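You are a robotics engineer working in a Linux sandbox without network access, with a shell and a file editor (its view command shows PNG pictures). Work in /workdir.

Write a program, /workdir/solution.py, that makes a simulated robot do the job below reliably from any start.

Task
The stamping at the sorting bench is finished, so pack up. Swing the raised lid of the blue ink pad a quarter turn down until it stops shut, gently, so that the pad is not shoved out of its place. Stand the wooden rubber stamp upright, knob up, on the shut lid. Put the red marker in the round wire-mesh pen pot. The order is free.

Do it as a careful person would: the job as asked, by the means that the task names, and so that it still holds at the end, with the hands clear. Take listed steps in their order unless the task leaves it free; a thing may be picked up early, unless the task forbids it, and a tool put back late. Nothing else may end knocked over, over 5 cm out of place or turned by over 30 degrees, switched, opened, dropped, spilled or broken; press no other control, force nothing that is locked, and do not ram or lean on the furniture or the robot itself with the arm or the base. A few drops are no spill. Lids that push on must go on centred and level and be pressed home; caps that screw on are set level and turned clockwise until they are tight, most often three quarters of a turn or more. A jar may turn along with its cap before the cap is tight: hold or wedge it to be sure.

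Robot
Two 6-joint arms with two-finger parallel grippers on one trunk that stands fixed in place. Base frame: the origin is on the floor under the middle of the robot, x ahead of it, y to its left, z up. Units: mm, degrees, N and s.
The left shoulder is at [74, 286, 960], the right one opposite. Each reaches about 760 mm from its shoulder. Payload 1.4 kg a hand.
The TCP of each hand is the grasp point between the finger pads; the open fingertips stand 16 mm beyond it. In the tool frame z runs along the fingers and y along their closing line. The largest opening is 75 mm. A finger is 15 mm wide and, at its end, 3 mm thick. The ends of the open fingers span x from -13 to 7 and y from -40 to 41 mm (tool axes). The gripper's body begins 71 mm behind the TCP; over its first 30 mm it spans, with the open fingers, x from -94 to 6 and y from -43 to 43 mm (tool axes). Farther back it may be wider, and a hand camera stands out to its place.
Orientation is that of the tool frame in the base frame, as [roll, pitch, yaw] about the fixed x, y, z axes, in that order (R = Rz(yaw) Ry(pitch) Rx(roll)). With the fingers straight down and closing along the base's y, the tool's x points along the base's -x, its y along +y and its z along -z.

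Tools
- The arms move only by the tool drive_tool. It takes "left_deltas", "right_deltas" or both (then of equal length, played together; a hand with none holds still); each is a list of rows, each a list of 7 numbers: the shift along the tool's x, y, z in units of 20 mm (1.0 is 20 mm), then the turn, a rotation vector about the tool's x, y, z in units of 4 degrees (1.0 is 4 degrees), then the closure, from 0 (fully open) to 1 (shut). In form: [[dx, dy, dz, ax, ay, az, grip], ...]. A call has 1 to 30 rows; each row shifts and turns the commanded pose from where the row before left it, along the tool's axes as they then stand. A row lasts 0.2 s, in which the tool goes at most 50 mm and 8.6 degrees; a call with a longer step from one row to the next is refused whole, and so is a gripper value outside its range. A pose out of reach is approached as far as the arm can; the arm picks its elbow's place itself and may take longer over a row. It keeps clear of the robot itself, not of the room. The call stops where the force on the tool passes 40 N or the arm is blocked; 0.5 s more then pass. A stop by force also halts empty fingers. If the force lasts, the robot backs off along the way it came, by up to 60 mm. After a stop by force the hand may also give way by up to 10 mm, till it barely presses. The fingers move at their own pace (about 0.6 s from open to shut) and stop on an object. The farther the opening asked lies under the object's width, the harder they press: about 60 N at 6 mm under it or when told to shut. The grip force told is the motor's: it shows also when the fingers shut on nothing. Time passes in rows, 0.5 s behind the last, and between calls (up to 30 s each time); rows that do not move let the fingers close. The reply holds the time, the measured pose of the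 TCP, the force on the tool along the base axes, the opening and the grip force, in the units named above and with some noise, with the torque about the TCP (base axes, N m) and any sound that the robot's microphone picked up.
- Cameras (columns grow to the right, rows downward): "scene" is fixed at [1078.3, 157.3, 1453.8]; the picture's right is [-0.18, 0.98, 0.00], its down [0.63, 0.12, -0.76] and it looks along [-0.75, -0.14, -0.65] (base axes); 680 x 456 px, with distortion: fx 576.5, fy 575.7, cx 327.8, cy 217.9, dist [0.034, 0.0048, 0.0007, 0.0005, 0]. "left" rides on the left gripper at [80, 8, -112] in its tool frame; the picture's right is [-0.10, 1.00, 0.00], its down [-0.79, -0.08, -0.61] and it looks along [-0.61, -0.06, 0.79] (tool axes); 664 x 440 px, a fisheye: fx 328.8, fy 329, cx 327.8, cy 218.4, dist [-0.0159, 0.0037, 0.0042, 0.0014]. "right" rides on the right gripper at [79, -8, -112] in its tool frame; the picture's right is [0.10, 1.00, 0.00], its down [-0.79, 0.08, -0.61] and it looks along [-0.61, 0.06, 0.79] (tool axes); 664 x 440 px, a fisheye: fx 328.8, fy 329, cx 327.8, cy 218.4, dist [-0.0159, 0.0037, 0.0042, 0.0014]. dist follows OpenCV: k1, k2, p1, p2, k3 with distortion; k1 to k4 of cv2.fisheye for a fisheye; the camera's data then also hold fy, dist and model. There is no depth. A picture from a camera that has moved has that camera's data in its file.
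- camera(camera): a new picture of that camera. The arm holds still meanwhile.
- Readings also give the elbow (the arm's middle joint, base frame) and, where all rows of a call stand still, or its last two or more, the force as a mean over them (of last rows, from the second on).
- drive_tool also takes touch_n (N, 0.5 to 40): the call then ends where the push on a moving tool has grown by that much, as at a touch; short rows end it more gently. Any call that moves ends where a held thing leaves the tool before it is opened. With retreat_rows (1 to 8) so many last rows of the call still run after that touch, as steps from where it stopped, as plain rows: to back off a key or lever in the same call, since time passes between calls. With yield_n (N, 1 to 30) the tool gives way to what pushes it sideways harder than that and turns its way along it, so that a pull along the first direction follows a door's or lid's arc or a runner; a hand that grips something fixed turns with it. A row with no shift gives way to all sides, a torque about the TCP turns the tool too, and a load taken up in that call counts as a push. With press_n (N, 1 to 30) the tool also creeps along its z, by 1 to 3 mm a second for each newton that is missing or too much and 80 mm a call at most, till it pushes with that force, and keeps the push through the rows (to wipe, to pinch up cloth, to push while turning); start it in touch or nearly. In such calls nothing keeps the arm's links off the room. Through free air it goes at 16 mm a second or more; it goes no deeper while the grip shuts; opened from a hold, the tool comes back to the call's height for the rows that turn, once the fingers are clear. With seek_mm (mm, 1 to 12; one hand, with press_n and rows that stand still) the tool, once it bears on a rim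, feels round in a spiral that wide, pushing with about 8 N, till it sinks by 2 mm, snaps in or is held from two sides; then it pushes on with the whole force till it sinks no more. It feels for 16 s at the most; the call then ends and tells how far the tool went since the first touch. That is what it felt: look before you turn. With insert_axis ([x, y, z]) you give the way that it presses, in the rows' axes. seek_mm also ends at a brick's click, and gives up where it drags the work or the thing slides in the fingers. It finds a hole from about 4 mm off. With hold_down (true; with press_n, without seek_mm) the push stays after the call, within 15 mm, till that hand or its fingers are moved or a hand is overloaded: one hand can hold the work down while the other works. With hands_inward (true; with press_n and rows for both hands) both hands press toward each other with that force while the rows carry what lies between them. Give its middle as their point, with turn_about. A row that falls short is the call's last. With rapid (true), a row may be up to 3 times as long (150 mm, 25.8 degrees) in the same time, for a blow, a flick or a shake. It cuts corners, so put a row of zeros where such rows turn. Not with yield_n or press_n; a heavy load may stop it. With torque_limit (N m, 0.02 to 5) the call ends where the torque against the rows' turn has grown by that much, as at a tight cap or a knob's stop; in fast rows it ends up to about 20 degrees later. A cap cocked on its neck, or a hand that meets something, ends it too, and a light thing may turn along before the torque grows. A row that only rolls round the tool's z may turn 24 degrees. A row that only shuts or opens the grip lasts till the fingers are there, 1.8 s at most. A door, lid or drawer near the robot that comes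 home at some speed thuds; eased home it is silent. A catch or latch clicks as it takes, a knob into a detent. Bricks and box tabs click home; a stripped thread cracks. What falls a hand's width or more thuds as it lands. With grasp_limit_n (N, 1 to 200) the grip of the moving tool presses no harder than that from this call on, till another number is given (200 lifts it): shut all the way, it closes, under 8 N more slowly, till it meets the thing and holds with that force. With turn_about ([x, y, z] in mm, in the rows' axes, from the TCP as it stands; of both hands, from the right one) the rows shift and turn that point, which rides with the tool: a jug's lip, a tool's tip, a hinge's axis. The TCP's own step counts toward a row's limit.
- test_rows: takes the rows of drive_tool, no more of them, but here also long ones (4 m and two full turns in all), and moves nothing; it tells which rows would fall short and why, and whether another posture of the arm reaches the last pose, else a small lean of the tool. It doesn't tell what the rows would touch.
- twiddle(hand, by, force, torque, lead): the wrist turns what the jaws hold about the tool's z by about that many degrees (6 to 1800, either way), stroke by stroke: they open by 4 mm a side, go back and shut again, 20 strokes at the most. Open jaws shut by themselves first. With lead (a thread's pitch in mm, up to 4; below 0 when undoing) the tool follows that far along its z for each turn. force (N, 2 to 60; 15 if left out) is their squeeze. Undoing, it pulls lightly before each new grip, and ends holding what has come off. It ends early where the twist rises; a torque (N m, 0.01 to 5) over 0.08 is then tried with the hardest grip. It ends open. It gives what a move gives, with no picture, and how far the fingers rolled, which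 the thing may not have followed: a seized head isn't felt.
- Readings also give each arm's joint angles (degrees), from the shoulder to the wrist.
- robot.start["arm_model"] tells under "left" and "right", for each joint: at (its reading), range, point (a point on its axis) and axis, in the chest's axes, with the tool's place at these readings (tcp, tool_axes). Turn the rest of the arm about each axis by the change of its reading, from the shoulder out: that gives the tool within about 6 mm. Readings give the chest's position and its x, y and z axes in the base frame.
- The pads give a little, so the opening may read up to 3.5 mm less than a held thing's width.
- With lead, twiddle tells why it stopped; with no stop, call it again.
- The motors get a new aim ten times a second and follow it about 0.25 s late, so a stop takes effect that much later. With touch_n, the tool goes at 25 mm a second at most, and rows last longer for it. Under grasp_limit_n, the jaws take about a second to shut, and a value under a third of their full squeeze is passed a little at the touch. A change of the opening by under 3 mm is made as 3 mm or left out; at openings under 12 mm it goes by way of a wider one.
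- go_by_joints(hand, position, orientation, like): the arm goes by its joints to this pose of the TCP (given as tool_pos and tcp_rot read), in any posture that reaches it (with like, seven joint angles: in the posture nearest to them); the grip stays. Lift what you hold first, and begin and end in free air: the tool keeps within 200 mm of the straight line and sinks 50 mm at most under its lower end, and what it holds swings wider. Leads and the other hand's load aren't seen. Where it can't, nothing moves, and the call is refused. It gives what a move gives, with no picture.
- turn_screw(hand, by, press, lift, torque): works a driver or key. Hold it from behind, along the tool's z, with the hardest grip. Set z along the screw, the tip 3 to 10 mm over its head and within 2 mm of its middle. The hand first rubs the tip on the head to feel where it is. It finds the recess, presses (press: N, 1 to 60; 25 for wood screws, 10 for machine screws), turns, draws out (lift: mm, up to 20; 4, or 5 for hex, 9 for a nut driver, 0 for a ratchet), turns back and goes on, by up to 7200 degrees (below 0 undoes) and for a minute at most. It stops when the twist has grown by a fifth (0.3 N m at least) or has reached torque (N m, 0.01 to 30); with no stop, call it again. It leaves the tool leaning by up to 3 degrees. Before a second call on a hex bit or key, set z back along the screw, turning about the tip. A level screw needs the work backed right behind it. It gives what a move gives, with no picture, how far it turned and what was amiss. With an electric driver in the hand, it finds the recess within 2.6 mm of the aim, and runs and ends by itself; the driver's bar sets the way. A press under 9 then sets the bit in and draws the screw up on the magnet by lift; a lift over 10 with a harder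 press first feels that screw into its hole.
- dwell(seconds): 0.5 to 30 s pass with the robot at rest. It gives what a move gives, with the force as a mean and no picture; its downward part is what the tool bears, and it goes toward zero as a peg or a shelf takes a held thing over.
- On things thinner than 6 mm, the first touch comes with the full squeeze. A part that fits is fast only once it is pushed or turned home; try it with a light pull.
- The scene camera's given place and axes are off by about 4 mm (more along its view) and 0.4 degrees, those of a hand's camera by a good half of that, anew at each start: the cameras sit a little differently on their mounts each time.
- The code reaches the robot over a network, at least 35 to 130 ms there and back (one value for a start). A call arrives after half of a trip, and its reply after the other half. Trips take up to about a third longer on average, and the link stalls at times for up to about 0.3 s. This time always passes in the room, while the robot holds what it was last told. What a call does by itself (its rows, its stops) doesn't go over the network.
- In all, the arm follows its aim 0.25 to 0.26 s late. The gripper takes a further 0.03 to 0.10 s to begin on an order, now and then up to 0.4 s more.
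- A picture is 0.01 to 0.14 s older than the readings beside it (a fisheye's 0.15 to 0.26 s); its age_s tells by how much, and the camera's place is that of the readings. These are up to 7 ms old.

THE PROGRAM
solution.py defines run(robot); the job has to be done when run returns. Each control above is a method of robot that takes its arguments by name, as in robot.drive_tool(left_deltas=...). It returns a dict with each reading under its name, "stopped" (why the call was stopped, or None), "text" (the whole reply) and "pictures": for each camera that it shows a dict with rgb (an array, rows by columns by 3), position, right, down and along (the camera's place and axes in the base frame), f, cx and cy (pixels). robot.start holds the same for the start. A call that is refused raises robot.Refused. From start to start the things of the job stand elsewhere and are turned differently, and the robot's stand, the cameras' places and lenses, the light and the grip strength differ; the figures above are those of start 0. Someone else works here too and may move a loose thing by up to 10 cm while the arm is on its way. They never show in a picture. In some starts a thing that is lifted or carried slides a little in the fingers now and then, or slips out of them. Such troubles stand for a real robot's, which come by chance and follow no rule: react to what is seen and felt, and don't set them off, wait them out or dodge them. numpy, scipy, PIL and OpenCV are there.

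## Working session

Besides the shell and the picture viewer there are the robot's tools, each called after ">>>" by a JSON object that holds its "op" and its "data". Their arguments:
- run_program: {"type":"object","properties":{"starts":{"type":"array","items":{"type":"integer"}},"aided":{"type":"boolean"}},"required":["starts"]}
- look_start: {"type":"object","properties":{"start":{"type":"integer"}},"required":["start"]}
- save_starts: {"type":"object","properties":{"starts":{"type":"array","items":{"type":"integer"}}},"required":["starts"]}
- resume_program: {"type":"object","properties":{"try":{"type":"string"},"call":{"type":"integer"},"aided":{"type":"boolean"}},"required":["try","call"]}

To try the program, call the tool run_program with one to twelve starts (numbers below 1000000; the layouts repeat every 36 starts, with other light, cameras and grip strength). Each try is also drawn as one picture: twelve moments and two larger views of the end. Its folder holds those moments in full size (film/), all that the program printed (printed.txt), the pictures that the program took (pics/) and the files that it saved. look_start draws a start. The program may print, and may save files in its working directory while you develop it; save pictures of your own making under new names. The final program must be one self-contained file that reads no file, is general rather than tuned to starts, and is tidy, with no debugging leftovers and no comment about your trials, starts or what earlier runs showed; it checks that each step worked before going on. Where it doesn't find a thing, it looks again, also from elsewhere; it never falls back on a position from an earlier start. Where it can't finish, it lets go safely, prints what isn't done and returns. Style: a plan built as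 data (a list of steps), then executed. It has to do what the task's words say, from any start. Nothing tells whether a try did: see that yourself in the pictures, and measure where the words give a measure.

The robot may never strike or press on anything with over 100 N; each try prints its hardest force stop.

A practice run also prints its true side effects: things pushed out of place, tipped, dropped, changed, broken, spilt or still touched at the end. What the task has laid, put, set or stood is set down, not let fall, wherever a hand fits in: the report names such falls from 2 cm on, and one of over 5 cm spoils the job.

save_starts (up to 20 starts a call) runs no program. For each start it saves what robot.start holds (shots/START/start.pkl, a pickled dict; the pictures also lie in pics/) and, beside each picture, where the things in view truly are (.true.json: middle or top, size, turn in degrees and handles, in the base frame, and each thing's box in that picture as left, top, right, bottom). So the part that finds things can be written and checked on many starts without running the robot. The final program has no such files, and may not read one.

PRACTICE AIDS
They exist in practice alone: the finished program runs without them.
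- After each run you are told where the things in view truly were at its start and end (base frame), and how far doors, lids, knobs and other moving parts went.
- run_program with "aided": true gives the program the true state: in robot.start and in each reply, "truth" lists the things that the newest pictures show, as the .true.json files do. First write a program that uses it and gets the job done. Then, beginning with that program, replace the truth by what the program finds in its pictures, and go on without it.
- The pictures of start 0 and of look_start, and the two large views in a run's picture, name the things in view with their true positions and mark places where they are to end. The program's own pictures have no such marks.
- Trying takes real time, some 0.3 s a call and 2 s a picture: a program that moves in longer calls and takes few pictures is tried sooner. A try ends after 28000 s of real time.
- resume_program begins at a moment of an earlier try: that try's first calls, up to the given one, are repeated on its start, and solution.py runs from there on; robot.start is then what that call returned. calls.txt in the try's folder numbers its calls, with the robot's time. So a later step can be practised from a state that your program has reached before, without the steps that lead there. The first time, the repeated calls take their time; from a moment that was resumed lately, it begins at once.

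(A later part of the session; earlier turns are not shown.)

```bash
cd /workdir; ls; wc -l src/*.py; cat src/a_head.py src/b_shapes.py
```

```text
bench.py
bench2.py
bench3.py
build.sh
bview.py
data.py
dev.py
devlog.py
e1.py
e2.py
e3.py
ed.py
edit1.py
edit10.py
edit11.py
edit2.py
edit3.py
edit4.py
edit5.py
edit6.py
edit7.py
edit8.py
edit9.py
exp1.py
exp10.py
exp11.py
exp12.py
exp13.py
exp14.py
exp15.py
exp16.py
exp17.py
exp18.py
exp19.py
exp2.py
exp20.py
exp21.py
exp22.py
exp3.py
exp4.py
exp5.py
exp6.py
exp7.py
exp8.py
exp9.py
f_job_old.py
gal.py
held.py
heldeval.py
heldfit.py
heldpics.py
heldprof.py
heldset.py
heldstat.py
hist.py
kin0.py
lib.py
lib_old.py
mk.sh
mkres.py
pics
rel.py
replay.py
runs
sheet.py
shots
show.py
solution.py
src
src_v1
src_v2
src_v3
src_v4
src_v5
start0
t2.py
t3.py
t4.py
t5.py
t6.py
t7.py
t_b.py
t_c.py
t_col.py
t_col2.py
t_drift.py
t_ease.py
t_false.py
t_fing.py
t_forms.py
t_forms2.py
t_forms3.py
t_forms4.py
t_forms5.py
t_forms6.py
t_fp.py
t_gaze.py
t_glare.py
t_hand.py
t_held.py
t_inc.py
t_k.py
t_lift.py
t_lift2.py
t_low.py
t_lowf.py
t_moved.py
t_os.py
t_pinch.py
t_pinch10.py
t_pinch2.py
t_pinch3.py
t_pinch4.py
t_pinch5.py
t_pinch6.py
t_pinch7.py
t_pinch8.py
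t_pinch9.py
t_plan.py
t_plan2.py
t_plan3.py
t_scene.py
t_side.py
t_tmp.py
t_tmp2.py
t_two.py
t_two_pass.py
t_van.py
t_wb.py
v
  108 src/a_head.py
  199 src/b_shapes.py
  327 src/c_view.py
  249 src/d_arm.py
  300 src/e_plan.py
  480 src/f_job.py
 1663 total
"""Pack up the stamping bench: shut the ink pad, stand the stamp on it, put the marker in the pen pot.

Units are mm and degrees, in the robot's base frame unless a name says otherwise.
"""
from collections import namedtuple
from copy import copy
from functools import partial
from itertools import combinations_with_replacement, product

import cv2
import numpy as np
from scipy.spatial import ConvexHull
from scipy.spatial.transform import Rotation

BENCH_Z = 720.0
X, Y, Z = np.eye(3)


# ---------------------------------------------------------------- geometry

def unit(v):
    v = np.asarray(v, float)
    return v / np.maximum(np.linalg.norm(v, axis=-1, keepdims=True), 1e-9)


def turn(axis, degrees):
    """Rotation matrix (or a stack of them, for an array of angles) about an axis."""
    x, y, z = unit(axis)
    cross, angle = np.array([[0, -z, y], [z, 0, -x], [-y, x, 0]]), np.radians(degrees)[..., None, None]
    return np.eye(3) + np.sin(angle) * cross + (1 - np.cos(angle)) * (cross @ cross)


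def turn_vector(matrix):
    return Rotation.from_matrix(matrix).as_rotvec(degrees=True)


def turn_onto(a, b):
    """The least rotation that takes direction a to direction b."""
    return Rotation.align_vectors([b], [a])[0].as_matrix()


def ramp(value, low, high):
    return np.clip((value - low) / (high - low), 0, 1)


def grid(*values):
    return [column.ravel() for column in np.meshgrid(*(np.asarray(v, float) for v in values), indexing="ij")]


def spaced(low, high, step):
    """Middles of the equal pieces, about a step long, of an interval."""
    count = max(1, round((high - low) / step))
    return low + (np.arange(count) + 0.5) * (high - low) / count


class Pose:
    """A place and a rotation matrix whose columns are the local axes; or arrays of both."""

    def __init__(self, at, axes=np.eye(3)):
        at, axes = np.asarray(at, float), np.asarray(axes, float)
        shape = np.broadcast_shapes(at.shape[:-1], axes.shape[:-2])
        self.at, self.axes = np.broadcast_to(at, (*shape, 3)), np.broadcast_to(axes, (*shape, 3, 3))

    @staticmethod
    def join(*paths):
        """Single poses and lists of them, one after the other."""
        return Pose(np.vstack([path.at for path in paths]), np.vstack([path.axes.reshape(-1, 3, 3) for path in paths]))

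    def __getitem__(self, index):
        return Pose(self.at[index], self.axes[index])

    def __matmul__(self, other):
        return Pose((self.axes @ other.at[..., None])[..., 0] + self.at, self.axes @ other.axes)

    def outer(self, points):
        """Local points (one, or a list) in the outer frame."""
        points = np.asarray(points, float)
        return points @ np.swapaxes(self.axes, -1, -2) + (self.at if points.ndim == 1 else self.at[..., None, :])

    def inner(self, points):
        """Outer points in the frame of a single pose."""
        return (np.asarray(points, float) - self.at) @ self.axes

    def inverse(self):
        return Pose(-(self.at[..., None, :] @ self.axes)[..., 0, :], np.swapaxes(self.axes, -1, -2))

    def shifted(self, by):
        return Pose(self.at + by, self.axes)

    def backed(self, distance):
        return self.shifted(-distance * self.axes[..., 2])

    def toward(self, other, shares):
        """Poses so many shares of the straight way to another."""
        turns = Rotation.from_rotvec(np.outer(shares, turn_vector(other.axes @ self.axes.T)), degrees=True)
        return Pose(self.at + np.outer(shares, other.at - self.at), turns.as_matrix() @ self.axes)


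ORIGIN = Pose(np.zeros(3))


def angle_between(poses, other):
    return np.linalg.norm(turn_vector(poses.axes @ other.axes.T), axis=-1)


def separation(poses, other):
    """Millimetres plus degrees."""
    return np.linalg.norm(poses.at - other.at, axis=-1) + angle_between(poses, other)


# ---------------------------------------------------------------- what the things look like

EDGE_BINS = 12
WOOD, RED, SHADED_RED, WHITE, GREY, TIN, FELT, LID, HIDDEN, CLOTH = COLOURS = range(EDGE_BINS, EDGE_BINS + 10)

# Outline points with their tangents, and points that should show a colour, in the thing's own frame.
Template = namedtuple("Template", "points tangents spots colours")


class Box:
    def __init__(self, low, high, pose=ORIGIN):
        self.low, self.high, self.pose = np.array(low, float), np.array(high, float), pose

    def outline(self, eye, step):
        points, tangents = [], []
        for axis, corner in product(range(3), product(*zip(self.low, self.high))):
            if corner[axis] == self.low[axis] and self.high[axis] - self.low[axis] > 10:
                line = np.outer(spaced(0, self.high[axis] - self.low[axis], step), np.eye(3)[axis]) + corner
                points.append(self.pose.outer(line))
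                tangents.append(np.tile(self.pose.axes[:, axis], (len(line), 1)))
        return np.vstack(points), np.vstack(tangents)

    def covers(self, eye, points, beyond):
        """Whether the sight line to each point (with beyond: also past it) runs through the box."""
        start = self.pose.inner(eye)
        ray = self.pose.inner(points) - start + 1e-9
        a, b = (self.low + 0.5 - start) / ray, (self.high - 0.5 - start) / ray
        enter, leave = np.minimum(a, b).max(-1), np.maximum(a, b).min(-1)
        return (enter < leave) & (beyond | (enter < 1))

    def distance(self, points):
        local = self.pose.inner(points)
        return np.linalg.norm(local - np.clip(local, self.low, self.high), axis=-1)


class Ball:
    def __init__(self, middle, radius):
        self.middle, self.radius = np.array(middle, float), radius

    def outline(self, eye, step):
        sight = unit(self.middle - eye)
        spokes = turn(sight, spaced(0, 360, np.degrees(step / self.radius))) @ unit(np.cross(sight, [0.6, 0.7, 0.1]))
        return self.middle + self.radius * spokes, np.cross(sight, spokes)

    def covers(self, eye, points, beyond):
        ray = unit(points - eye)
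        depth = ray @ (self.middle - eye)
        near = np.linalg.norm(eye + depth[:, None] * ray - self.middle, axis=1) < self.radius - 0.5
        return near & (beyond | (depth < np.linalg.norm(points - eye, axis=1)))

    def distance(self, points):
        return np.linalg.norm(points - self.middle, axis=-1) - self.radius


class Post:
    """An upright cylinder."""

    def __init__(self, foot, radius, height):
        self.foot, self.radius, self.height = np.array(foot, float), radius, height

    def distance(self, points):
        x, y, z = np.moveaxis(points - self.foot, -1, 0)
        return np.hypot(np.maximum(np.hypot(x, y) - self.radius, 0), z - np.clip(z, 0, self.height))


CROSSBEAM = Box([-70, -430, 803], [168, 430, 872])
TRUNK = [CROSSBEAM, Post((0, 0, 0), 75, 810), Post((0, 0, 860), 40, 700), Post((60, 300, 860), 48, 130), Post((60, -300, 860), 48, 130)]


def seen_outline(solids, eye, step, silhouette):
    points, tangents = map(np.vstack, zip(*(solid.outline(eye, step) for solid in solids)))
    hidden = np.any([solid.covers(eye, points, silhouette) for solid in solids], axis=0)
    shown = ~hidden | hidden.all()
    return points[shown], tangents[shown]


def ring(radius, height, step):
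    spokes = turn(Z, spaced(0, 360, np.degrees(step / radius))) @ X
    return radius * spokes + height * Z, np.cross(Z, spokes)


def painted(*groups):
    spots = np.vstack([np.reshape(points, (-1, 3)) for _, points in groups]).astype(float)
    return spots, np.concatenate([np.full(np.size(points) // 3, colour) for colour, points in groups])


class Pad:
    """The ink pad: origin under its middle, x along the hinge, the hinge at +y."""
    name = "ink pad"
    HALF_LENGTH, HALF_WIDTH, WIDTH, HINGE_Z, FELT_Z, TOP = 55.0, 36.0, 72.0, 8.0, 10.0, 15.0
    rest, key_spot, key_colour, span = ORIGIN, 8 * Z, TIN, 66.0
    balls = np.array(list(product([-48, -24, 0, 24, 48], [-29, 0, 29], [5], [9])), float)

    def __init__(self, lid_angle, lid_colour, fair):
        self.lid_angle, self.lid_colour, self.fair = lid_angle, lid_colour, fair
        self.yaws = np.arange(0, 360 if lid_angle else 180, 7.5)
        a, b = self.HALF_LENGTH, self.HALF_WIDTH
        self.lid = Pose(np.array([0, b, self.HINGE_Z]), turn(X, -lid_angle))
        self.solids = [Box([-a, -b, 0], [a, b, self.TOP])] if not lid_angle else [
            Box([-a, -b, 5], [a, b, 7]),
            Box([5.5 - a, 4.5 - b, 8.8], [a - 5.5, b - 4.5, self.FELT_Z]),
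            Box([0.5 - a, 0.5 - 2 * b, 0], [a - 0.5, -1, 7.5], self.lid)]

    def template(self, eye, step):
        face = np.array(list(product([-36, -12, 12, 36], [-18, 18], [self.FELT_Z])))
        lid = self.lid.outer(face - [0, self.HALF_WIDTH, 5])
        behind = 122 if self.lid_angle > 90 else 50
        around = [*product([-35, 35], [-50, behind], [0]), (-69, 0, 0), (69, 0, 0)]
        hidden = self.solids[-1].covers(eye, face, False)
        faces = [(FELT, face[~hidden]), (HIDDEN, face[hidden]), (self.lid_colour, lid[::2])] if self.lid_angle else [(LID, lid)]
        return Template(*seen_outline(self.solids, eye, 2 * step, False), *painted(*faces, (CLOTH, around)))


class LidSides:
    """The short edges of a pad's lid, which best tell one that lies flat open from one that stands."""
    key_spot = Pad.key_spot

    def __init__(self, pad):
        self.pad = pad

    def template(self, eye, step):
        whole = self.pad.template(eye, step)
        _, along, depth = self.pad.lid.inner(whole.points).T
        sides = (along < -16) & (abs(depth - 4) < 4.5) & (whole.tangents[:, 0] == 0)
        return whole._replace(points=whole.points[sides], tangents=whole.tangents[sides])


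class Stamp:
    """The stamp: origin under its foot, z up to the knob, x along the block."""
    name = "rubber stamp"
    KNOB, KNOB_RADIUS = 60.5 * Z, 16.3
    key_spot, key_colour, span = 20 * Z, WOOD, 45.0
    solids = [Box([-30, -15, 3], [30, 15, 16]), Ball(KNOB, KNOB_RADIUS), Ball(47 * Z, 11), Ball(36 * Z, 7), Ball(25 * Z, 8)]
    balls = np.array([[0, 0, 60.5, 17], [0, 0, 36, 12], *product([-22, 0, 22], [-7, 7], [10], [10])], float)

    def __init__(self, rest, fair):
        self.rest, self.fair, self.upright = rest, fair, rest.axes[2, 2] > 0.99
        self.yaws = np.arange(0, 180 if self.upright else 360, 15.0)

    def template(self, eye, step):
        points, tangents = seen_outline(self.solids, eye, step, True)
        middles = np.where(points[:, 2:] > 30, self.KNOB, 12 * Z)
        away = np.cross(tangents, unit(points - eye))
        around = points + 6 * unit(away * np.sum(away * (points - middles), axis=1, keepdims=True))
        around = around[points[:, 2] < 22]
        wood = [*product([-22, 22], [-8, 8], [16]), *product([-8, 8], [-8, 8], [61]), (0, 0, 40), (0, 0, 20)]
        return Template(points, tangents, *painted((WOOD, wood), (CLOTH, around[::max(1, len(around) // 6)])))


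class Marker:
    """The marker: origin at the white end, z along it to the cap's end."""
    name = "red marker"
    LENGTH, RADIUS, BARREL = 164.5, 7.0, (20.0, 118.5)
    rest = Pose(np.array([-LENGTH / 2, 0, RADIUS]), turn(Y, 90))
    key_spot, key_colour, span, yaws, fair = LENGTH / 2 * Z, RED, LENGTH / 2, np.arange(0, 360, 5.0), 0.38
    solids = [Post((0, 0, 0), RADIUS + 1, LENGTH)]
    balls = np.array([[0, 0, z, 8] for z in np.linspace(7, LENGTH - 7, 12)])

    def template(self, eye, step):
        side = unit(np.cross(Z, eye))
        front = np.cross(side, Z) * self.RADIUS

        def along(low, high, offsets, gap):
            return np.array([z * Z + offset * side for z in spaced(low, high, gap) for offset in offsets])

        sides = along(2, self.LENGTH - 2, (-self.RADIUS, self.RADIUS), 3 * step)
        bands = [z * Z + front + offset * side for z in self.BARREL for offset in (-2, 2)]
        ends = [z * Z + front * np.sign((eye[2] - z) * (1 if z else -1)) * -0.8 for z in (0, self.LENGTH)]
        tangents = [Z] * len(sides) + [side] * (len(bands) + len(ends))
        return Template(np.vstack([sides, bands, ends]), np.array(tangents), *painted(
            (WHITE, along(2, 14, (-2, 2), 6) + front), (RED, along(*self.BARREL, (-4, 4), 17) + 0.8 * front),
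            (GREY, along(122, self.LENGTH, (-3, 3), 14) + 0.9 * front), (CLOTH, along(0, self.LENGTH, (-14, 14), 55))))


class Pot:
    """The pen pot: origin under its middle."""
    name = "pen pot"
    RADIUS, HEIGHT = 40.0, 98.0
    rest, key_spot, key_colour, span, yaws, fair = ORIGIN, 2 * Z, GREY, RADIUS, np.zeros(1), 0.32

    def __init__(self, *contents):
        self.solids = [Post((0, 0, 0), self.RADIUS + 1, self.HEIGHT), *contents]

    def template(self, eye, step):
        rim, rim_tangents = ring(self.RADIUS - 1.5, self.HEIGHT - 2, 2 * step)
        across = 2.4 * unit(np.cross(rim_tangents, rim - eye))
        foot, foot_tangents = ring(self.RADIUS, 1.5, step)
        foot[foot @ eye < self.RADIUS ** 2, 2] = 8
        return Template(np.vstack([rim + across, rim - across, foot]), np.vstack([rim_tangents, rim_tangents, foot_tangents]),
                        *painted((GREY, rim[::max(1, len(rim) // 10)]), (GREY, ring(30, 2, 20)[0]), (CLOTH, ring(52, 0, 32)[0])))


SHUT_PAD, OPEN_PAD, FLAT_PAD = PAD_FORMS = Pad(0.0, LID, 0.48), Pad(85.0, TIN, 0.42), Pad(180.0, LID, 0.40)
LEANING_PAD = Pad(73.0, TIN, 0.42)
MARKER, POT, FULL_POT = Marker(), Pot(), Pot(Post(Pot.HEIGHT * Z, 68, 70))
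STAMP, STAMP_ON_LID = Stamp(ORIGIN, 0.36), Stamp(Pose(Pad.TOP * Z), 0.36)
STAMP_ON_SIDE, STAMP_ON_END = Stamp(Pose([0, 20, 16], turn(X, 90)), 0.39), Stamp(Pose([-20, 0, 35], turn(Y, 108.5)), 0.43)
```

```bash
cd /workdir; cat src/c_view.py
```

```text
# ---------------------------------------------------------------- finding things in a picture

class Sighting(namedtuple("Sighting", "shape pose score tilt sag", defaults=(1.0, np.eye(3), 0.0))):
    """Where a thing was seen and how well, and how much the hand that saw it was tilted and too low."""

    @property
    def place(self):
        return self.pose.outer(self.shape.key_spot)

    def offset(self, other):
        """How far apart two sightings are; a turn counts as far as it moves the thing's ends."""
        yaw, period = turn_vector(self.pose.axes @ other.pose.axes.T)[2], 360 if self.shape.yaws[-1] > 180 else 180
        turned = abs((yaw + period / 2) % period - period / 2) * (len(self.shape.yaws) > 1)
        return np.linalg.norm(self.place - other.place) + np.radians(turned) * self.shape.span

    def matches(self, other, within=25):
        return self.shape is other.shape and self.offset(other) < within

    def turned_like(self, other):
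        """A thing that looks the same after a half turn is taken to face the way it did before."""
        flip = self.shape.yaws[-1] < 180 and self.pose.axes[:, 0] @ other.pose.axes[:, 0] < 0
        return self._replace(pose=self.pose @ Pose(np.zeros(3), turn(Z, 180 * flip)))

    def overlaps(self, other):
        middles = other.pose.inner(self.pose.outer(self.shape.balls[:, :3]))
        return other.shape.solids[0].distance(middles).min() <= 0


def camera_pose(picture):
    axes = np.column_stack([picture["right"], picture["down"], picture["along"]])
    return Pose(picture["position"], Rotation.from_matrix(axes).as_matrix())


def colour_maps(rgb):
    r, g, b = cv2.split(cv2.GaussianBlur(rgb, (0, 0), 0.8))
    warm, light = (r - b) / (r + b + 10), (r + g + b) / 3
    redness = (r - g) / (r + g + 10)
    cloth = abs(warm + 0.42) <= max(0.2, np.percentile(abs(warm + 0.42), 2))
    blueness, glow = warm / np.median(warm[cloth]), np.log2((light + 1) / np.median(light[cloth] + 1))
    tin, red = ramp(-warm, -0.1, 0.0), ramp(redness, 0.08, 0.2) * ramp((g - b) / (r + 10), 0.2, 0.1)
    glare = ramp(b, 225, 245)
    return [ramp(warm, 0.05, 0.15) * ramp(redness, -0.03, 0.01) * ramp(redness, 0.36, 0.26) * ramp(g - b, 0, 6) * ramp(r, 45, 75),
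            red * ramp(warm, 0.03, 0.14),
            red,
            ramp(light, 60, 110) * ramp(abs(warm), 0.25, 0.15),
            ramp(abs(warm), 0.26, 0.14) * ramp(light, 150, 115) * ramp(redness, 0.2, 0.1),
            tin,
            tin * (0.3 + 0.7 * ramp(blueness, 0.75, 0.55) * ramp(glow + 1.5 * blueness, 1.5, 1.2)),
            tin * np.maximum(0.3 + 0.7 * ramp(blueness, 0.03, 0.15) * ramp(glow + 0.8 * blueness, 0.85, 1.1), 0.7 * glare),
            np.full_like(light, 0.65),
            ramp(-warm, 0.04, 0.14)]


def edge_maps(rgb, cloth):
    """For each direction, how much each pixel lies on a straight edge, measured against the cloth's own mottle."""
    smooth = cv2.GaussianBlur(np.sqrt(rgb + 10), (0, 0), 0.7)
    gx, gy = cv2.Scharr(smooth, -1, 1, 0), cv2.Scharr(smooth, -1, 0, 1)
    mottle = np.vstack([gx[cloth], gy[cloth]]) if cloth.sum() > 2000 else gx.reshape(-1, 3)
    size = np.linalg.norm(mottle, axis=1)
    mottle = mottle[size <= np.percentile(size, 85)]
    spread = mottle.T @ mottle / len(mottle)
    whiten = np.linalg.inv(np.linalg.cholesky(spread + (0.03 * np.trace(spread) + 1e-6) * np.eye(3))).astype(np.float32)
    gx, gy = gx @ whiten.T, gy @ whiten.T
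    v, u = np.mgrid[-6:7, -6:7]
    maps = []
    for angle in np.arange(EDGE_BINS) * np.pi / EDGE_BINS:
        c, s = float(np.cos(angle)), float(np.sin(angle))
        line = np.exp(-(u * c + v * s) ** 2 / 18 - (v * c - u * s) ** 2 / 0.4).astype(np.float32)
        line /= line.sum()
        across = np.square(cv2.filter2D(gy * c - gx * s, -1, line)) @ np.ones(3, np.float32)
        along = cv2.filter2D(np.square(gx * c + gy * s) @ np.ones(3, np.float32), -1, line)
        maps.append(across / (cv2.dilate(across, np.ones((3, 3))) + 2 * along + 6))
    return maps


class Lens:
    """A camera at a pose, and the parts of its picture in which it can't see the bench."""

    def __init__(self, picture, camera):
        self.picture, self.camera = picture, camera
        self.blind = np.ones(picture["rgb"].shape[:2], bool)
        self.blind[2:-2, 2:-2] = False
        if picture["model"] == "fisheye":
            v, u = np.indices(self.blind.shape)
            self.blind |= np.hypot(u - picture["cx"], v - picture["cy"]) > 1.04 * picture["f"]

    def project(self, points):
        p = self.picture
        x, y, z = np.moveaxis(self.camera.inner(points).astype(np.float32), -1, 0)
        k = [float(value) for value in p["dist"]]
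        if p["model"] == "fisheye":
            radius = np.sqrt(x * x + y * y) + 1e-6
            angle = np.arctan2(radius, z)
            s = angle * angle
            scale = angle * (1 + s * (k[0] + s * (k[1] + s * (k[2] + s * k[3])))) / radius
            x, y = x * scale, y * scale
        else:
            z = np.maximum(z, 1)
            x, y = np.clip(x / z, -2, 2), np.clip(y / z, -2, 2)
            s = x * x + y * y
            scale = 1 + s * (k[0] + s * (k[1] + s * k[4]))
            x, y = (x * scale + 2 * k[2] * x * y + k[3] * (s + 2 * x * x),
                    y * scale + 2 * k[3] * x * y + k[2] * (s + 2 * y * y))
        return p["cx"] + p["f"] * x, p["cy"] + p["fy"] * y

    def pixels(self, points):
        u, v = self.project(points)
        height, width = self.blind.shape
        return np.clip(v + 0.5, 0, height - 1).astype(int), np.clip(u + 0.5, 0, width - 1).astype(int)

    def pixels_per_mm(self, point):
        return self.picture["f"] / np.linalg.norm(point - self.camera.at)

    def sees(self, points):
        return ~self.blind[self.pixels(points)]

    def hull_mask(self, points):
        corners = cv2.convexHull(np.column_stack(self.project(points)).astype(np.int32))
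        return cv2.fillConvexPoly(np.zeros(self.blind.shape, np.uint8), corners, 1) > 0

    def hide_hulls(self, hulls):
        for points in hulls:
            self.blind |= self.hull_mask(points)

    def hide_balls(self, balls):
        mask = np.zeros(self.blind.shape, np.uint8)
        for ball, u, v in zip(balls, *self.project(balls[:, :3])):
            if self.camera.inner(ball[:3])[2] > ball[3]:
                cv2.circle(mask, (int(u), int(v)), int(ball[3] * self.pixels_per_mm(ball[:3])), 1, -1)
        self.blind |= mask > 0


class View(Lens):
    """A picture with the evidence for edges and colours in it."""
    UNSEEN, NO_EVIDENCE = np.array([0.2] * EDGE_BINS + [0.8] * len(COLOURS)), 0.2 * 0.8 ** 2

    def __init__(self, picture):
        super().__init__(picture, camera_pose(picture))
        self.tcp, self.likeliest = None, np.zeros(6)
        rgb = np.asarray(picture["rgb"], np.float32)
        colours = colour_maps(rgb)
        self.maps = np.stack(edge_maps(rgb, colours[-1] > 0.9) + colours)

    def mount(self, arm):
        """Put the camera where the hand is believed to be. Fits will lean back a little toward the plain reading."""
        self.camera, self.tcp = arm.pose @ arm.camera, arm.pose.at
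        self.likeliest = 0.35 * np.array([0, 0, 0, *turn_vector(arm.tilt)[:2], -arm.sag])

    def held_still(self):
        """The same picture, for fits that take the camera's pose as it stands."""
        view = copy(self)
        view.tcp, view.likeliest = None, np.zeros(6)
        return view

    def evidence(self, reach):
        """The maps with each edge spread over so many pixels to either side, and neutral where the camera is blind."""
        maps, reach = self.maps.copy(), round(reach)
        maps[:, self.blind] = self.UNSEEN[:, None]
        for edges in maps[:EDGE_BINS * (reach > 0)]:
            disc = cv2.getStructuringElement(cv2.MORPH_ELLIPSE, (2 * reach + 1,) * 2)
            edges[:] = cv2.GaussianBlur(cv2.dilate(edges, disc), (0, 0), reach / 2)
        return maps

    def share_seen(self, shape, pose):
        outline = pose.outer(shape.template(pose.inner(self.camera.at), 6).points)
        return np.mean(self.sees(outline) & ~CROSSBEAM.covers(self.camera.at, outline, False))

    def area(self, colour, outline):
        """About how many square millimetres of a colour show within an outline."""
        return self.maps[colour][self.hull_mask(outline) & ~self.blind].sum() / self.pixels_per_mm(outline.mean(0)) ** 2

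    def scorer(self, shape, pose, step, maps):
        """A function that rates poses near this one: the mean edge evidence, scaled down where colours are amiss."""
        template = shape.template(pose.inner(self.camera.at), step)
        u0, v0 = self.project(pose.outer(template.points))
        u1, v1 = self.project(pose.outer(template.points + template.tangents))
        bins = np.rint(np.arctan2(v1 - v0, u1 - u0) * EDGE_BINS / np.pi).astype(int) % EDGE_BINS
        weights = np.hypot(u1 - u0, v1 - v0)
        points, layers = np.vstack([template.points, template.spots]), np.concatenate([bins, template.colours])

        def rate(poses):
            values = maps[(layers, *self.pixels(poses.outer(points)))]
            return values[:, :len(bins)] @ weights / (weights.sum() + 1e-6) * values[:, len(bins):].mean(1) ** 2

        return rate

    def candidates(self, shape, middle, radius, count):
        """The best few distinct (x, y, yaw) on a coarse grid, for the thing at rest."""
        line = np.arange(-radius, radius + 1, 5.0)
        spots = np.stack(np.meshgrid(middle[0] + line, middle[1] + line, [BENCH_Z]), -1).reshape(-1, 3)
        key = self.pixels(spots + shape.rest.outer(shape.key_spot))
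        coloured = cv2.dilate(self.maps[shape.key_colour] * ~self.blind, np.ones((5, 5)))[key] > 0.5
        distances = np.hypot(*(spots - middle)[:, :2].T)
        spots = spots[(coloured | (distances < 20)) & (distances <= radius) & on_near_bench(spots)]
        if not len(spots):
            return []
        scale = self.pixels_per_mm(np.median(spots, axis=0))
        maps = self.evidence(3 * scale)
        tiles = np.floor(spots[:, :2] * scale / (0.25 * self.picture["f"])) @ [1, 1000]
        scores = np.zeros((len(spots), len(shape.yaws)))
        for tile, (i, yaw) in product(np.unique(tiles), enumerate(shape.yaws)):
            poses = Pose(spots[tiles == tile], turn(Z, yaw)) @ shape.rest
            scores[tiles == tile, i] = self.scorer(shape, Pose(poses.at.mean(0), poses.axes[0]), 12, maps)(poses)
        best = []
        while len(best) < count and scores.max() > 0.05:
            i, j = np.unravel_index(scores.argmax(), scores.shape)
            best.append((*spots[i, :2], shape.yaws[j]))
            alike = np.cos(np.radians(shape.yaws - shape.yaws[j])) > 0.9
            scores[np.ix_(np.linalg.norm(spots - spots[i], axis=1) < 11, alike)] = 0
        return best

    def fit(self, shape, poses_of, spread, doubt, reaches, likeliest=0.0):
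        """Climb to the best parameters by the cross-entropy method; doubt is each one's prior deviation.
        The score is 0 for no evidence at all, and 1 for a fair match of the part that is in sight."""
        random = np.random.default_rng(0)
        mean, root = np.zeros(len(spread)), np.diag(spread)
        for maps in reaches:
            rate = self.scorer(shape, poses_of(mean[None])[0], 3.5, maps)
            for _ in range(6):
                tries = mean + random.normal(size=(90, len(mean))) @ root
                unlikely = 0.006 * np.square((tries - likeliest) / doubt).sum(1)
                elite = tries[np.argsort(rate(poses_of(tries)) - unlikely)[-14:]]
                root = np.linalg.cholesky(0.5 * root.T @ root + 0.5 * (elite - mean).T @ (elite - mean) / len(elite)).T
                mean = elite.mean(0)
        poses = poses_of(mean[None])
        share = max(self.share_seen(shape, poses[0]), 0.65)
        return mean, float(rate(poses)[0] - self.NO_EVIDENCE) / (shape.fair - self.NO_EVIDENCE) / share

    def refine(self, shape, x, y, yaw, reaches):
        """Fit the thing at rest. A hand's camera is not quite where it is read, so its tilt and height are fitted too."""
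        eye, pivot = self.camera.at, shape.rest.outer(shape.key_spot)[2] * Z
        tcp, loose = (eye, 0.05) if self.tcp is None else (self.tcp, 1.0)

        def frames(p):
            tilt = Rotation.from_rotvec(p[:, 3:5] @ [X, Y], degrees=True).as_matrix()
            up, sight = tilt[:, :, 2], np.array([x, y, BENCH_Z]) + pivot + p[:, :2] @ [X, Y] - eye
            depth = (up @ (tcp - eye) - (tcp[2] - BENCH_Z - pivot[2] - p[:, 5])) / np.sum(up * sight, axis=1)
            return tilt, Pose(eye + depth[:, None] * sight - tilt @ pivot, tilt @ turn(Z, yaw + p[:, 2])) @ shape.rest

        best, score = self.fit(shape, lambda p: frames(p)[1], [3, 3, 4, 2 * loose, 2 * loose, 3 * loose],
                               [99, 99, 99, 3 * loose, 3 * loose, 5 * loose], reaches, self.likeliest)
        tilt, pose = (item[0] for item in frames(best[None]))
        if shape is FLAT_PAD and score > 0.5:
            lying, standing = (self.edge_evidence(LidSides(form), pose, 1.0) for form in (FLAT_PAD, OPEN_PAD))
            score *= 0.4 + 0.6 * ramp(lying - standing, -0.05, 0.12)
        return Sighting(shape, Pose(tcp + (pose.at - tcp) @ tilt - best[5] * Z, tilt.T @ pose.axes), score, tilt.T, best[5])

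    def find(self, shape, middle, radius, *guesses):
        """Sightings of the thing within a radius of a place, the best first."""
        candidates = [*guesses, *self.candidates(shape, np.array(middle, float), radius, 6 if radius < 200 else 9)]
        if not candidates:
            return []
        scale = self.pixels_per_mm(np.array([*candidates[0][:2], BENCH_Z]))
        reaches = [self.evidence(mm * scale) for mm in (2.5, 1.0, 0)]
        found = [self.refine(shape, *candidate, reaches) for candidate in candidates]
        return sorted((new for new in found if np.hypot(*(new.place - middle)[:2]) < radius + 50), key=lambda new: -new.score)

    def find_any(self, shapes, middle, radius, *guesses):
        """The same for any of several forms. A lid may lean forward, and half of a flat pad may pass for another form."""
        found = [new for shape in shapes for new in self.find(shape, middle, radius, *guesses)]
        if OPEN_PAD in shapes and all(new.score < 1.2 for new in found):
            found += [new._replace(shape=OPEN_PAD) for new in self.find(LEANING_PAD, middle, radius, *guesses)]
        for flat in [new for new in found if new.shape is FLAT_PAD and new.score > 1]:
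            hinge, handicap = flat.pose.outer(Pad.HALF_WIDTH * Y), {FLAT_PAD: 0, OPEN_PAD: 1.15, SHUT_PAD: np.inf}
            found = [new for new in found
                     if np.linalg.norm(new.place - hinge) > 70 or new.score > handicap[new.shape] * flat.score]
        return sorted(found, key=lambda new: -new.score)

    def find_again(self, old, shapes):
        """The best sighting near an earlier one, or None. It takes less to believe that the thing has stayed."""
        guess = (*old.place[:2], turn_vector(old.pose.axes @ old.shape.rest.axes.T)[2])
        found = [new.turned_like(old) for new in self.find_any(shapes, old.place, 130, guess)]
        found = [new for new in found if new.score > (0.35 if new.matches(old) else 1)]
        merits = [new.score + 0.3 if new.offset(old) < 25 else new.score * self.share_seen(new.shape, new.pose) for new in found]
        return found[np.argmax(merits)] if found else None

    def edge_evidence(self, shape, pose, within):
        """How well a thing's edges show within so many mm, whatever glare does to its colours."""
        maps = self.evidence(min(within * self.pixels_per_mm(pose.outer(shape.key_spot)), 14))
        maps[EDGE_BINS:] = 1
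        return self.scorer(shape, pose, 3.5, maps)(pose[None])[0]

    def find_held_marker(self, hand, grasped):
        """The marker stays in the plane between the fingers, where each of a fan of sight lines
        meets its white end, its red barrel or neither. That tells its pose even when it points at the camera.
        Red that also shows beside that plane belongs to the background."""
        eye, bearings = hand.inner(self.camera.at), np.arange(-56, -1, 0.25)
        fan = eye * [1, 0, 1] + 175 * turn(Y, bearings) @ Z + np.outer(range(-36, 37, 2), Y)[:, None]
        whites, reds = (self.maps[colour][self.pixels(hand.outer(fan))] for colour in (WHITE, SHADED_RED))
        beside = cv2.blur(np.array([reds[:9].max(0), reds[-9:].max(0)]), (15, 1)).max(0)
        white, red = whites[14:-14].max(0), np.minimum(reds[14:-14].max(0), 1 - 0.8 * beside)
        swing, slide, shift = grid(np.arange(-69, 70, 1.5), range(-18, 19, 3), np.arange(-4.5, 5, 1.5))
        pivot, along = grasped.outer(grasped.inner(10 * Z)[2] * Z), grasped.axes[:, 2]
        poses = Pose(pivot, turn(Y, swing)) @ grasped.shifted(np.outer(slide, along) + np.outer(shift, np.cross(Y, along)) - pivot)
        ends, flank = np.array([0, *Marker.BARREL, Marker.LENGTH]), (Marker.RADIUS - 0.5) * np.cross(Y, poses.axes[..., 2])
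        x, _, z = np.moveaxis(poses.outer(np.outer(ends, Z))[:, :, None] + np.stack([flank, -flank], 1)[:, None] - eye, -1, 0)
        corners = np.degrees(np.arctan2(x, z))
        corners = np.concatenate([corners[:, :-1], corners[:, 1:]], -1)
        met = (corners.min(-1, keepdims=True) < bearings) & (bearings < corners.max(-1, keepdims=True))
        level = poses.inverse().outer(eye)[:, 2:]
        nearest = np.where(met, abs(level - np.clip(level, ends[:-1], ends[1:]))[..., None], np.inf).argmin(1)
        evidence = (met[:, 0] & (nearest == 0)) @ (1.3 * white - 1) + (nearest == 1) @ (1.6 * red - 0.6)
        return poses[np.argmax(evidence - abs(swing) / 12 - np.square(slide / 6) - np.square(shift / 2.5))]

    def find_held(self, shape, hand, grasped):
        """The pose in the hand of a thing that may have slid or swung between the fingers since it was grasped."""
        if shape is MARKER:
            return self.find_held_marker(hand, grasped)
        reaches = [self.evidence(reach) for reach in (9, 3, 0)]
        for maps in reaches:
            maps[CLOTH] = 1
        doubt = np.array([4, 2, 5, 2, 10, 2])

        def slid(p):
            return Pose(p[:, :3], Rotation.from_rotvec(p[:, 3:], degrees=True).as_matrix()) @ grasped

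        unmoved = self.fit(shape, lambda p: hand @ slid(p), np.ones(6), np.full(6, 2), reaches[1:])[1]
        fits = [self.fit(shape, lambda p: hand @ slid(p), doubt * boldness, doubt, reaches) for boldness in (0.5, 1, 2)]
        score, best = max(((score - 0.04 * np.square(p / doubt).sum(), p) for p, score in fits), key=lambda fit: fit[0])
        return slid(best[None])[0] if score > max(unmoved + 0.25, 0.9) else grasped


def on_near_bench(points):
    sideways = abs(points[..., 1]) - 300
    return (np.hypot(points[..., 0] - 60, sideways) < 760) & (points[..., 0] > -50)
```

```bash
cd /workdir; cat src/d_arm.py
```

```text
# ---------------------------------------------------------------- the arms

OPEN, FULL_GRIP = 75.0, 200
# The corners of the shut fingertips, and the ways in which the fingers' flanks run up from them.
FINGERTIP = np.array(list(product([7, -8], [3, -3], [16])), float)
FLANKS = np.array([[7, 0, -36], [-34, 0, -36], [0, 12, -36], [0, -12, -36]], float)
# Balls (x, y, z, radius) in the tool frame. A finger's y counts from its inner face; its first few are its tip.
FINGER_BALLS = np.array([[2, 2, 11, 5], [-4, 2, 10, 5], [-3, 3, 0, 9], [-8, 4, -15, 14], [-7, 8, -34, 15], [-28, 6, -36, 13],
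                         [-8, 11, -57, 17], [-36, 10, -56, 15], [-60, 9, -58, 14], [-83, 9, -60, 13]], float)
TIP_BALLS = 4
HAND_BALLS = np.array([*product([-18, -44, -70], [-24, 24], [-86], [24]), [-44, 0, -120, 32], [-44, 0, -166, 34],
                       [10, 0, -123, 10], [35, 0, -123, 10], [60, 0, -123, 12], [89, 0, -123, 24]], float)
FINGER_HULL = np.array([[9, -1, 18], [9, 5, 18], [-10, -1, 16], [8, 23, -55], [8, 25, -65], [8, -1, -65], [-60, -1, -65]], float)
PALM_HULL = np.array(list(product([2, -94], [-46, 0, 46], [-69, -101])), float)


class Setback(Exception):
    """A step didn't go as planned; it may be tried again."""


def hand_axes(heading, pitch, roll=0.0):
    """Fingers down, leaning by pitch toward the heading; with no roll they close along a level line."""
    return turn(Z, heading) @ turn(Y, -np.asarray(pitch, float)) @ np.diag([-1.0, 1, -1]) @ turn(Z, roll)


def both_fingers(points, opening):
    mirrored = [points.copy(), points.copy()]
    for finger, side in zip(mirrored, (1, -1)):
        finger[:, 1] = side * (finger[:, 1] + opening / 2)
    return mirrored


def carried(poses, balls):
    middles = poses.outer(balls[:, :3])
    return np.concatenate([middles, np.broadcast_to(balls[:, 3:], (*middles.shape[:-1], 1))], axis=-1)


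class Load(namedtuple("Load", "origin grasped pose")):
    """A thing in the hand: where it lay, its pose in the hand when it was grasped, and now."""

    @property
    def shape(self):
        return self.origin.shape

    @property
    def balls(self):
        return carried(self.pose, self.shape.balls)


class Linkage:
    """An arm's kinematics: a yaw, three parallel pitch joints, then the wrist's yaw and roll."""
    JOINTS = [0, 1, 3, 4, 5, 6]
    SQUARE = np.array([0, 0, 90, 0, 90, 0.0])
    # Near the ends of the wrist's yaw, its roll falls into line with its pitch and the arm would flip.
    MARGINS = np.outer([0, 0, 0, 0, 8, 0], [1, -1])

    def __init__(self, start, side):
        model = start["arm_model"][side]
        chest = Pose(start["chest position"], np.transpose(start["chest axes"]))
        self.zero, self.range = np.array(model["at"])[self.JOINTS], np.array(model["range"])[self.JOINTS] + self.MARGINS
        self.points = chest.outer(np.array(model["point"])[self.JOINTS])
        self.axes = np.array(model["axis"])[self.JOINTS] @ chest.axes.T
        self.tool = chest @ Pose(model["tcp"], Rotation.from_matrix(np.transpose(model["tool_axes"])).as_matrix())
        self.tool, self.points, self.axes = self.forward(self.SQUARE)
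        self.zero = self.SQUARE
        self.wrist = np.array([*self.points[4, :2], self.points[5, 2]])

    def forward(self, angles):
        """The tool's pose, and each joint's point and axis."""
        moved, points, axes = ORIGIN, [], []
        for point, axis, angle in zip(self.points, self.axes, np.moveaxis(angles - self.zero, -1, 0)):
            rotation = turn(axis, angle)
            moved = moved @ Pose(point - rotation @ point, rotation)
            points.append(moved.outer(point))
            axes.append(moved.axes @ axis)
        return moved @ self.tool, np.stack(points, -2), np.stack(axes, -2)

    def inverse(self, poses):
        """Joint angles for tool poses, and by how many degrees they stay inside their ranges."""
        moved = poses @ self.tool.inverse()
        x, y, z = np.moveaxis(moved.outer(self.wrist) - self.points[0], -1, 0)
        yaw = np.degrees(np.arctan2(y, x))
        m = turn(Z, -yaw) @ moved.axes
        pitch = np.arctan2(-m[..., 2, 0], m[..., 0, 0])
        swing, roll = np.arcsin(np.clip(m[..., 1, 0], -1, 1)), np.arctan2(-m[..., 1, 2], m[..., 1, 1])
        shoulder, upper, fore, hand = np.diff([*self.points[:4], self.wrist], axis=0) @ [1, 0, 1j]
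        span = np.hypot(x, y) + 1j * z - shoulder - hand * np.exp(-1j * pitch)
        stretch_left = abs(upper) + abs(fore) - abs(span)
        span *= 1 + np.minimum(stretch_left - 3, 0) / abs(span)
        cosine = (abs(span) ** 2 + abs(upper) ** 2 - abs(fore) ** 2) / (2 * abs(span) * abs(upper))
        elbow = abs(upper) * span / abs(span) * np.exp(1j * np.arccos(np.clip(cosine, -1, 1)))
        first, second = np.angle(upper / elbow), np.angle(fore / (span - elbow))
        turns = np.degrees(np.stack([np.radians(yaw), first, second - first, pitch - second, swing, roll], -1))
        angles = self.zero + turns * np.sign(np.sum(self.axes * [Z, Y, Y, Y, Z, X], axis=1))
        slack = np.minimum(angles - self.range[:, 0], self.range[:, 1] - angles).min(-1)
        return angles, np.where(abs(cosine) < 1, np.minimum(slack, 0.7 * (stretch_left - 8)), -90)

    def within_reach(self, poses, margin=0.5):
        """The same poses, or ones near by that the joints allow. The tool rather leans than leaves its place."""
        for _ in range(4):
            allowed = self.forward(np.clip(self.inverse(poses)[0], self.range[:, 0] + margin, self.range[:, 1] - margin))[0]
            poses = Pose(poses.at, allowed.axes)
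        return allowed

    def balls(self, angles, opening):
        """Balls that hold the hand (fingertips first, camera last) and balls that hold the arm behind it."""
        tool, points, axes = self.forward(angles)
        fingers = np.stack(both_fingers(FINGER_BALLS, opening), axis=1).reshape(-1, 4)
        motor = points[..., 4, :] + 25 * axes[..., 4, :] * np.sign(self.axes[4, 2])
        links = [points[..., i, :] * (1 - share) + points[..., i + 1, :] * share for i in (1, 2) for share in (0.2, 0.4, 0.6, 0.8, 1)]
        middles = np.stack([*links, motor], -2)
        return carried(tool, np.vstack([fingers, HAND_BALLS])), np.insert(middles, 3, 42.0, axis=-1)


class Arm:
    """One arm: where it is read to be, where it is told to be, and what it holds."""

    def __init__(self, robot, side):
        self.robot, self.side, self.linkage = robot, side, Linkage(robot.start, side)
        self.base, self.picture = self.linkage.points[0], robot.start["pictures"][side]
        self.tilt, self.sag, self.opening, self.load, self.pressing = np.eye(3), 0.0, OPEN, None, False
        self.shunned = []  # Tool axes that have had their chance, each with a cost for using them again.
        self.read(robot.start)
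        self.aim = self.reading
        self.camera = self.reading.inverse() @ camera_pose(self.picture)
        outward = 50 * np.sign(self.base[1])
        self.home = Pose([*(self.base + 270 * turn(Z, outward) @ X)[:2], 1020], hand_axes(outward, 15))

    def read(self, reply):
        axes = Rotation.from_euler("xyz", reply[f"{self.side}_tcp_rot"], degrees=True).as_matrix()
        self.reading = Pose(reply[f"{self.side}_tool_pos"], axes)
        self.angles = np.array(reply[f"{self.side}_joint angles"])[Linkage.JOINTS]
        self.width, self.upthrust = reply[f"{self.side}_gripper_width"], reply[f"{self.side}_contact_force"][2]

    @property
    def pose(self):
        """The reading, set right by the tilt and sag that the hand's camera has shown."""
        return Pose(self.reading.at - self.sag * Z, self.tilt @ self.reading.axes)

    @property
    def parked(self):
        return np.linalg.norm(self.pose.at - self.home.at) < 45

    def as_read(self, poses):
        return Pose(poses.at + self.sag * Z, self.tilt.T @ poses.axes)

    def eased(self, pose):
        """A pose near by that keeps the joints a little off their ends."""
        read = self.linkage.within_reach(self.as_read(pose), 5)
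        return Pose(read.at - self.sag * Z, self.tilt @ read.axes)

    def learn(self, sighting):
        self.tilt, self.sag = sighting.tilt @ self.tilt, self.sag + sighting.sag

    def balls(self):
        balls = self.linkage.balls(self.angles, self.width)
        return np.vstack([*balls, carried(self.pose, self.load.balls)] if self.load else balls)

    def lens(self, opening, load=None):
        """The hand's camera in the tool frame, blind where the fingers and a load are in its way."""
        lens = Lens(self.picture, self.camera)
        lens.hide_hulls([*both_fingers(FINGER_HULL, opening), PALM_HULL])
        if load:
            lens.hide_balls(load.balls + [0, 0, 0, 2])
        return lens

    def drive(self, aims, openings=None, **options):
        """One row for each aim. Where the robot stops or falls short, its next rows count from where it has got to."""
        openings, fell_short = np.broadcast_to(self.opening if openings is None else openings, len(aims.at)), False
        for first in range(0, len(openings), 30):
            batch = range(first, min(first + 30, len(openings)))
            steps = [(aims[i - 1] if i else self.aim).inverse() @ aims[i] for i in batch]
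            rows = [[*step.at / 20, *turn_vector(step.axes) / 4, 1 - openings[i] / OPEN] for i, step in zip(batch, steps)]
            reply = self.robot.drive_tool(**{f"{self.side}_deltas": np.array(rows).tolist()}, **options)
            self.read(reply)
            self.aim, self.opening = aims[batch[-1]], float(openings[batch[-1]])
            trouble, fell_short = reply["stopped"], fell_short or any("out of reach" in key for key in reply)
            if trouble or fell_short:
                self.aim = self.reading
            elif separation(self.reading, self.aim) > 50 and not self.pressing:
                trouble = "it lags far behind"
                self.relax()
            if self.load and self.width < 5:
                trouble, self.load = f"the {self.load.shape.name} slipped out", None
            if trouble:
                raise Setback(f"the {self.side} arm stopped short: {trouble}")

    def follow(self, path, speed, opening=None):
        """Take the aim along a fine path, at most speed mm a row, easing in and out."""
        path = Pose.join(self.aim, path)
        steps = path[:-1].inverse() @ path[1:]
        sizes = np.maximum(np.linalg.norm(steps.at, axis=1) / speed, np.linalg.norm(turn_vector(steps.axes), axis=1) / 5)
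        clock = np.concatenate([[0], np.cumsum(sizes + 1e-6)])
        count = int(np.ceil(1.3 * clock[-1]))
        time = np.arange(1, count + 1) / count
        marks = np.interp(clock[-1] * (time - 0.3 * np.sin(2 * np.pi * time) / (2 * np.pi)), clock, np.arange(len(clock)))
        before = np.minimum(marks.astype(int), len(sizes) - 1)
        aims = Pose.join(*(path[i].toward(path[i + 1], [mark - i]) for i, mark in zip(before, marks)))
        self.drive(self.linkage.within_reach(aims), opening)

    def aim_for(self, poses):
        """The aims that bring the hand to poses near by, given how it trails its aim now."""
        return Pose(poses.at + self.aim.at - self.pose.at, poses.axes @ self.pose.axes.T @ self.aim.axes)

    def line(self, target, speed=15, opening=None):
        self.follow(self.aim_for(target), speed, opening)

    def settle(self, target, within):
        """Go to a pose near by, and make up for the joints' friction until the reading is there."""
        for _ in range(6):
            self.line(target)
            if self.reading.at[2] - self.aim.at[2] > 24:
                self.relax()
                raise Setback(f"the {self.side} hand has come down on something")
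            if np.linalg.norm(self.pose.at - target.at) < within or np.linalg.norm(self.reading.at - self.aim.at) > 27:
                break
        if np.hypot(*(self.pose.at - target.at)[:2]) > 12:
            raise Setback(f"the {self.side} hand can't get to its place")

    def lower(self, touch, beyond, push=6):
        """Go down in short steps to where the hand or its load should touch, and at most so far beyond.
        Where the hand stays so much behind its aim, take the pressure off and tell how much higher than foreseen that is."""
        free, sinking = 0.0, True
        while (height := self.pose.at[2] - touch.at[2]) > -beyond:
            step = np.clip(height / 3, 3, 8)
            aside = np.clip(0.5 * (touch.at - self.pose.at), -step / 2, step / 2) * [1, 1, 0] * (sinking and height > 3)
            self.line(self.pose.shifted(aside - step * Z), 8)
            trail, sinking = self.reading.at[2] - self.aim.at[2], height - (self.pose.at[2] - touch.at[2]) > 0.6 * step
            if sinking:
                free = trail
            elif trail > max(free, 8) + push or (trail > free + 3 and self.upthrust > 12):
                height = self.pose.at[2] - touch.at[2]
                self.line(self.pose.shifted((trail - 3) * Z), 8)
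                return height
        return -np.inf

    def relax(self):
        """Bring the aim back to where the hand is."""
        self.pressing = True
        try:
            self.follow(self.reading, np.clip(separation(self.reading, self.aim) / 12, 8, 35))
        finally:
            self.pressing = False

    def grip(self, opening, rows, **options):
        """Move the fingers over so many rows, and give them time to get there."""
        self.drive(Pose.join(*[self.aim] * (rows + 1)), [*np.linspace(self.opening, opening, rows + 1)[1:], opening], **options)
```

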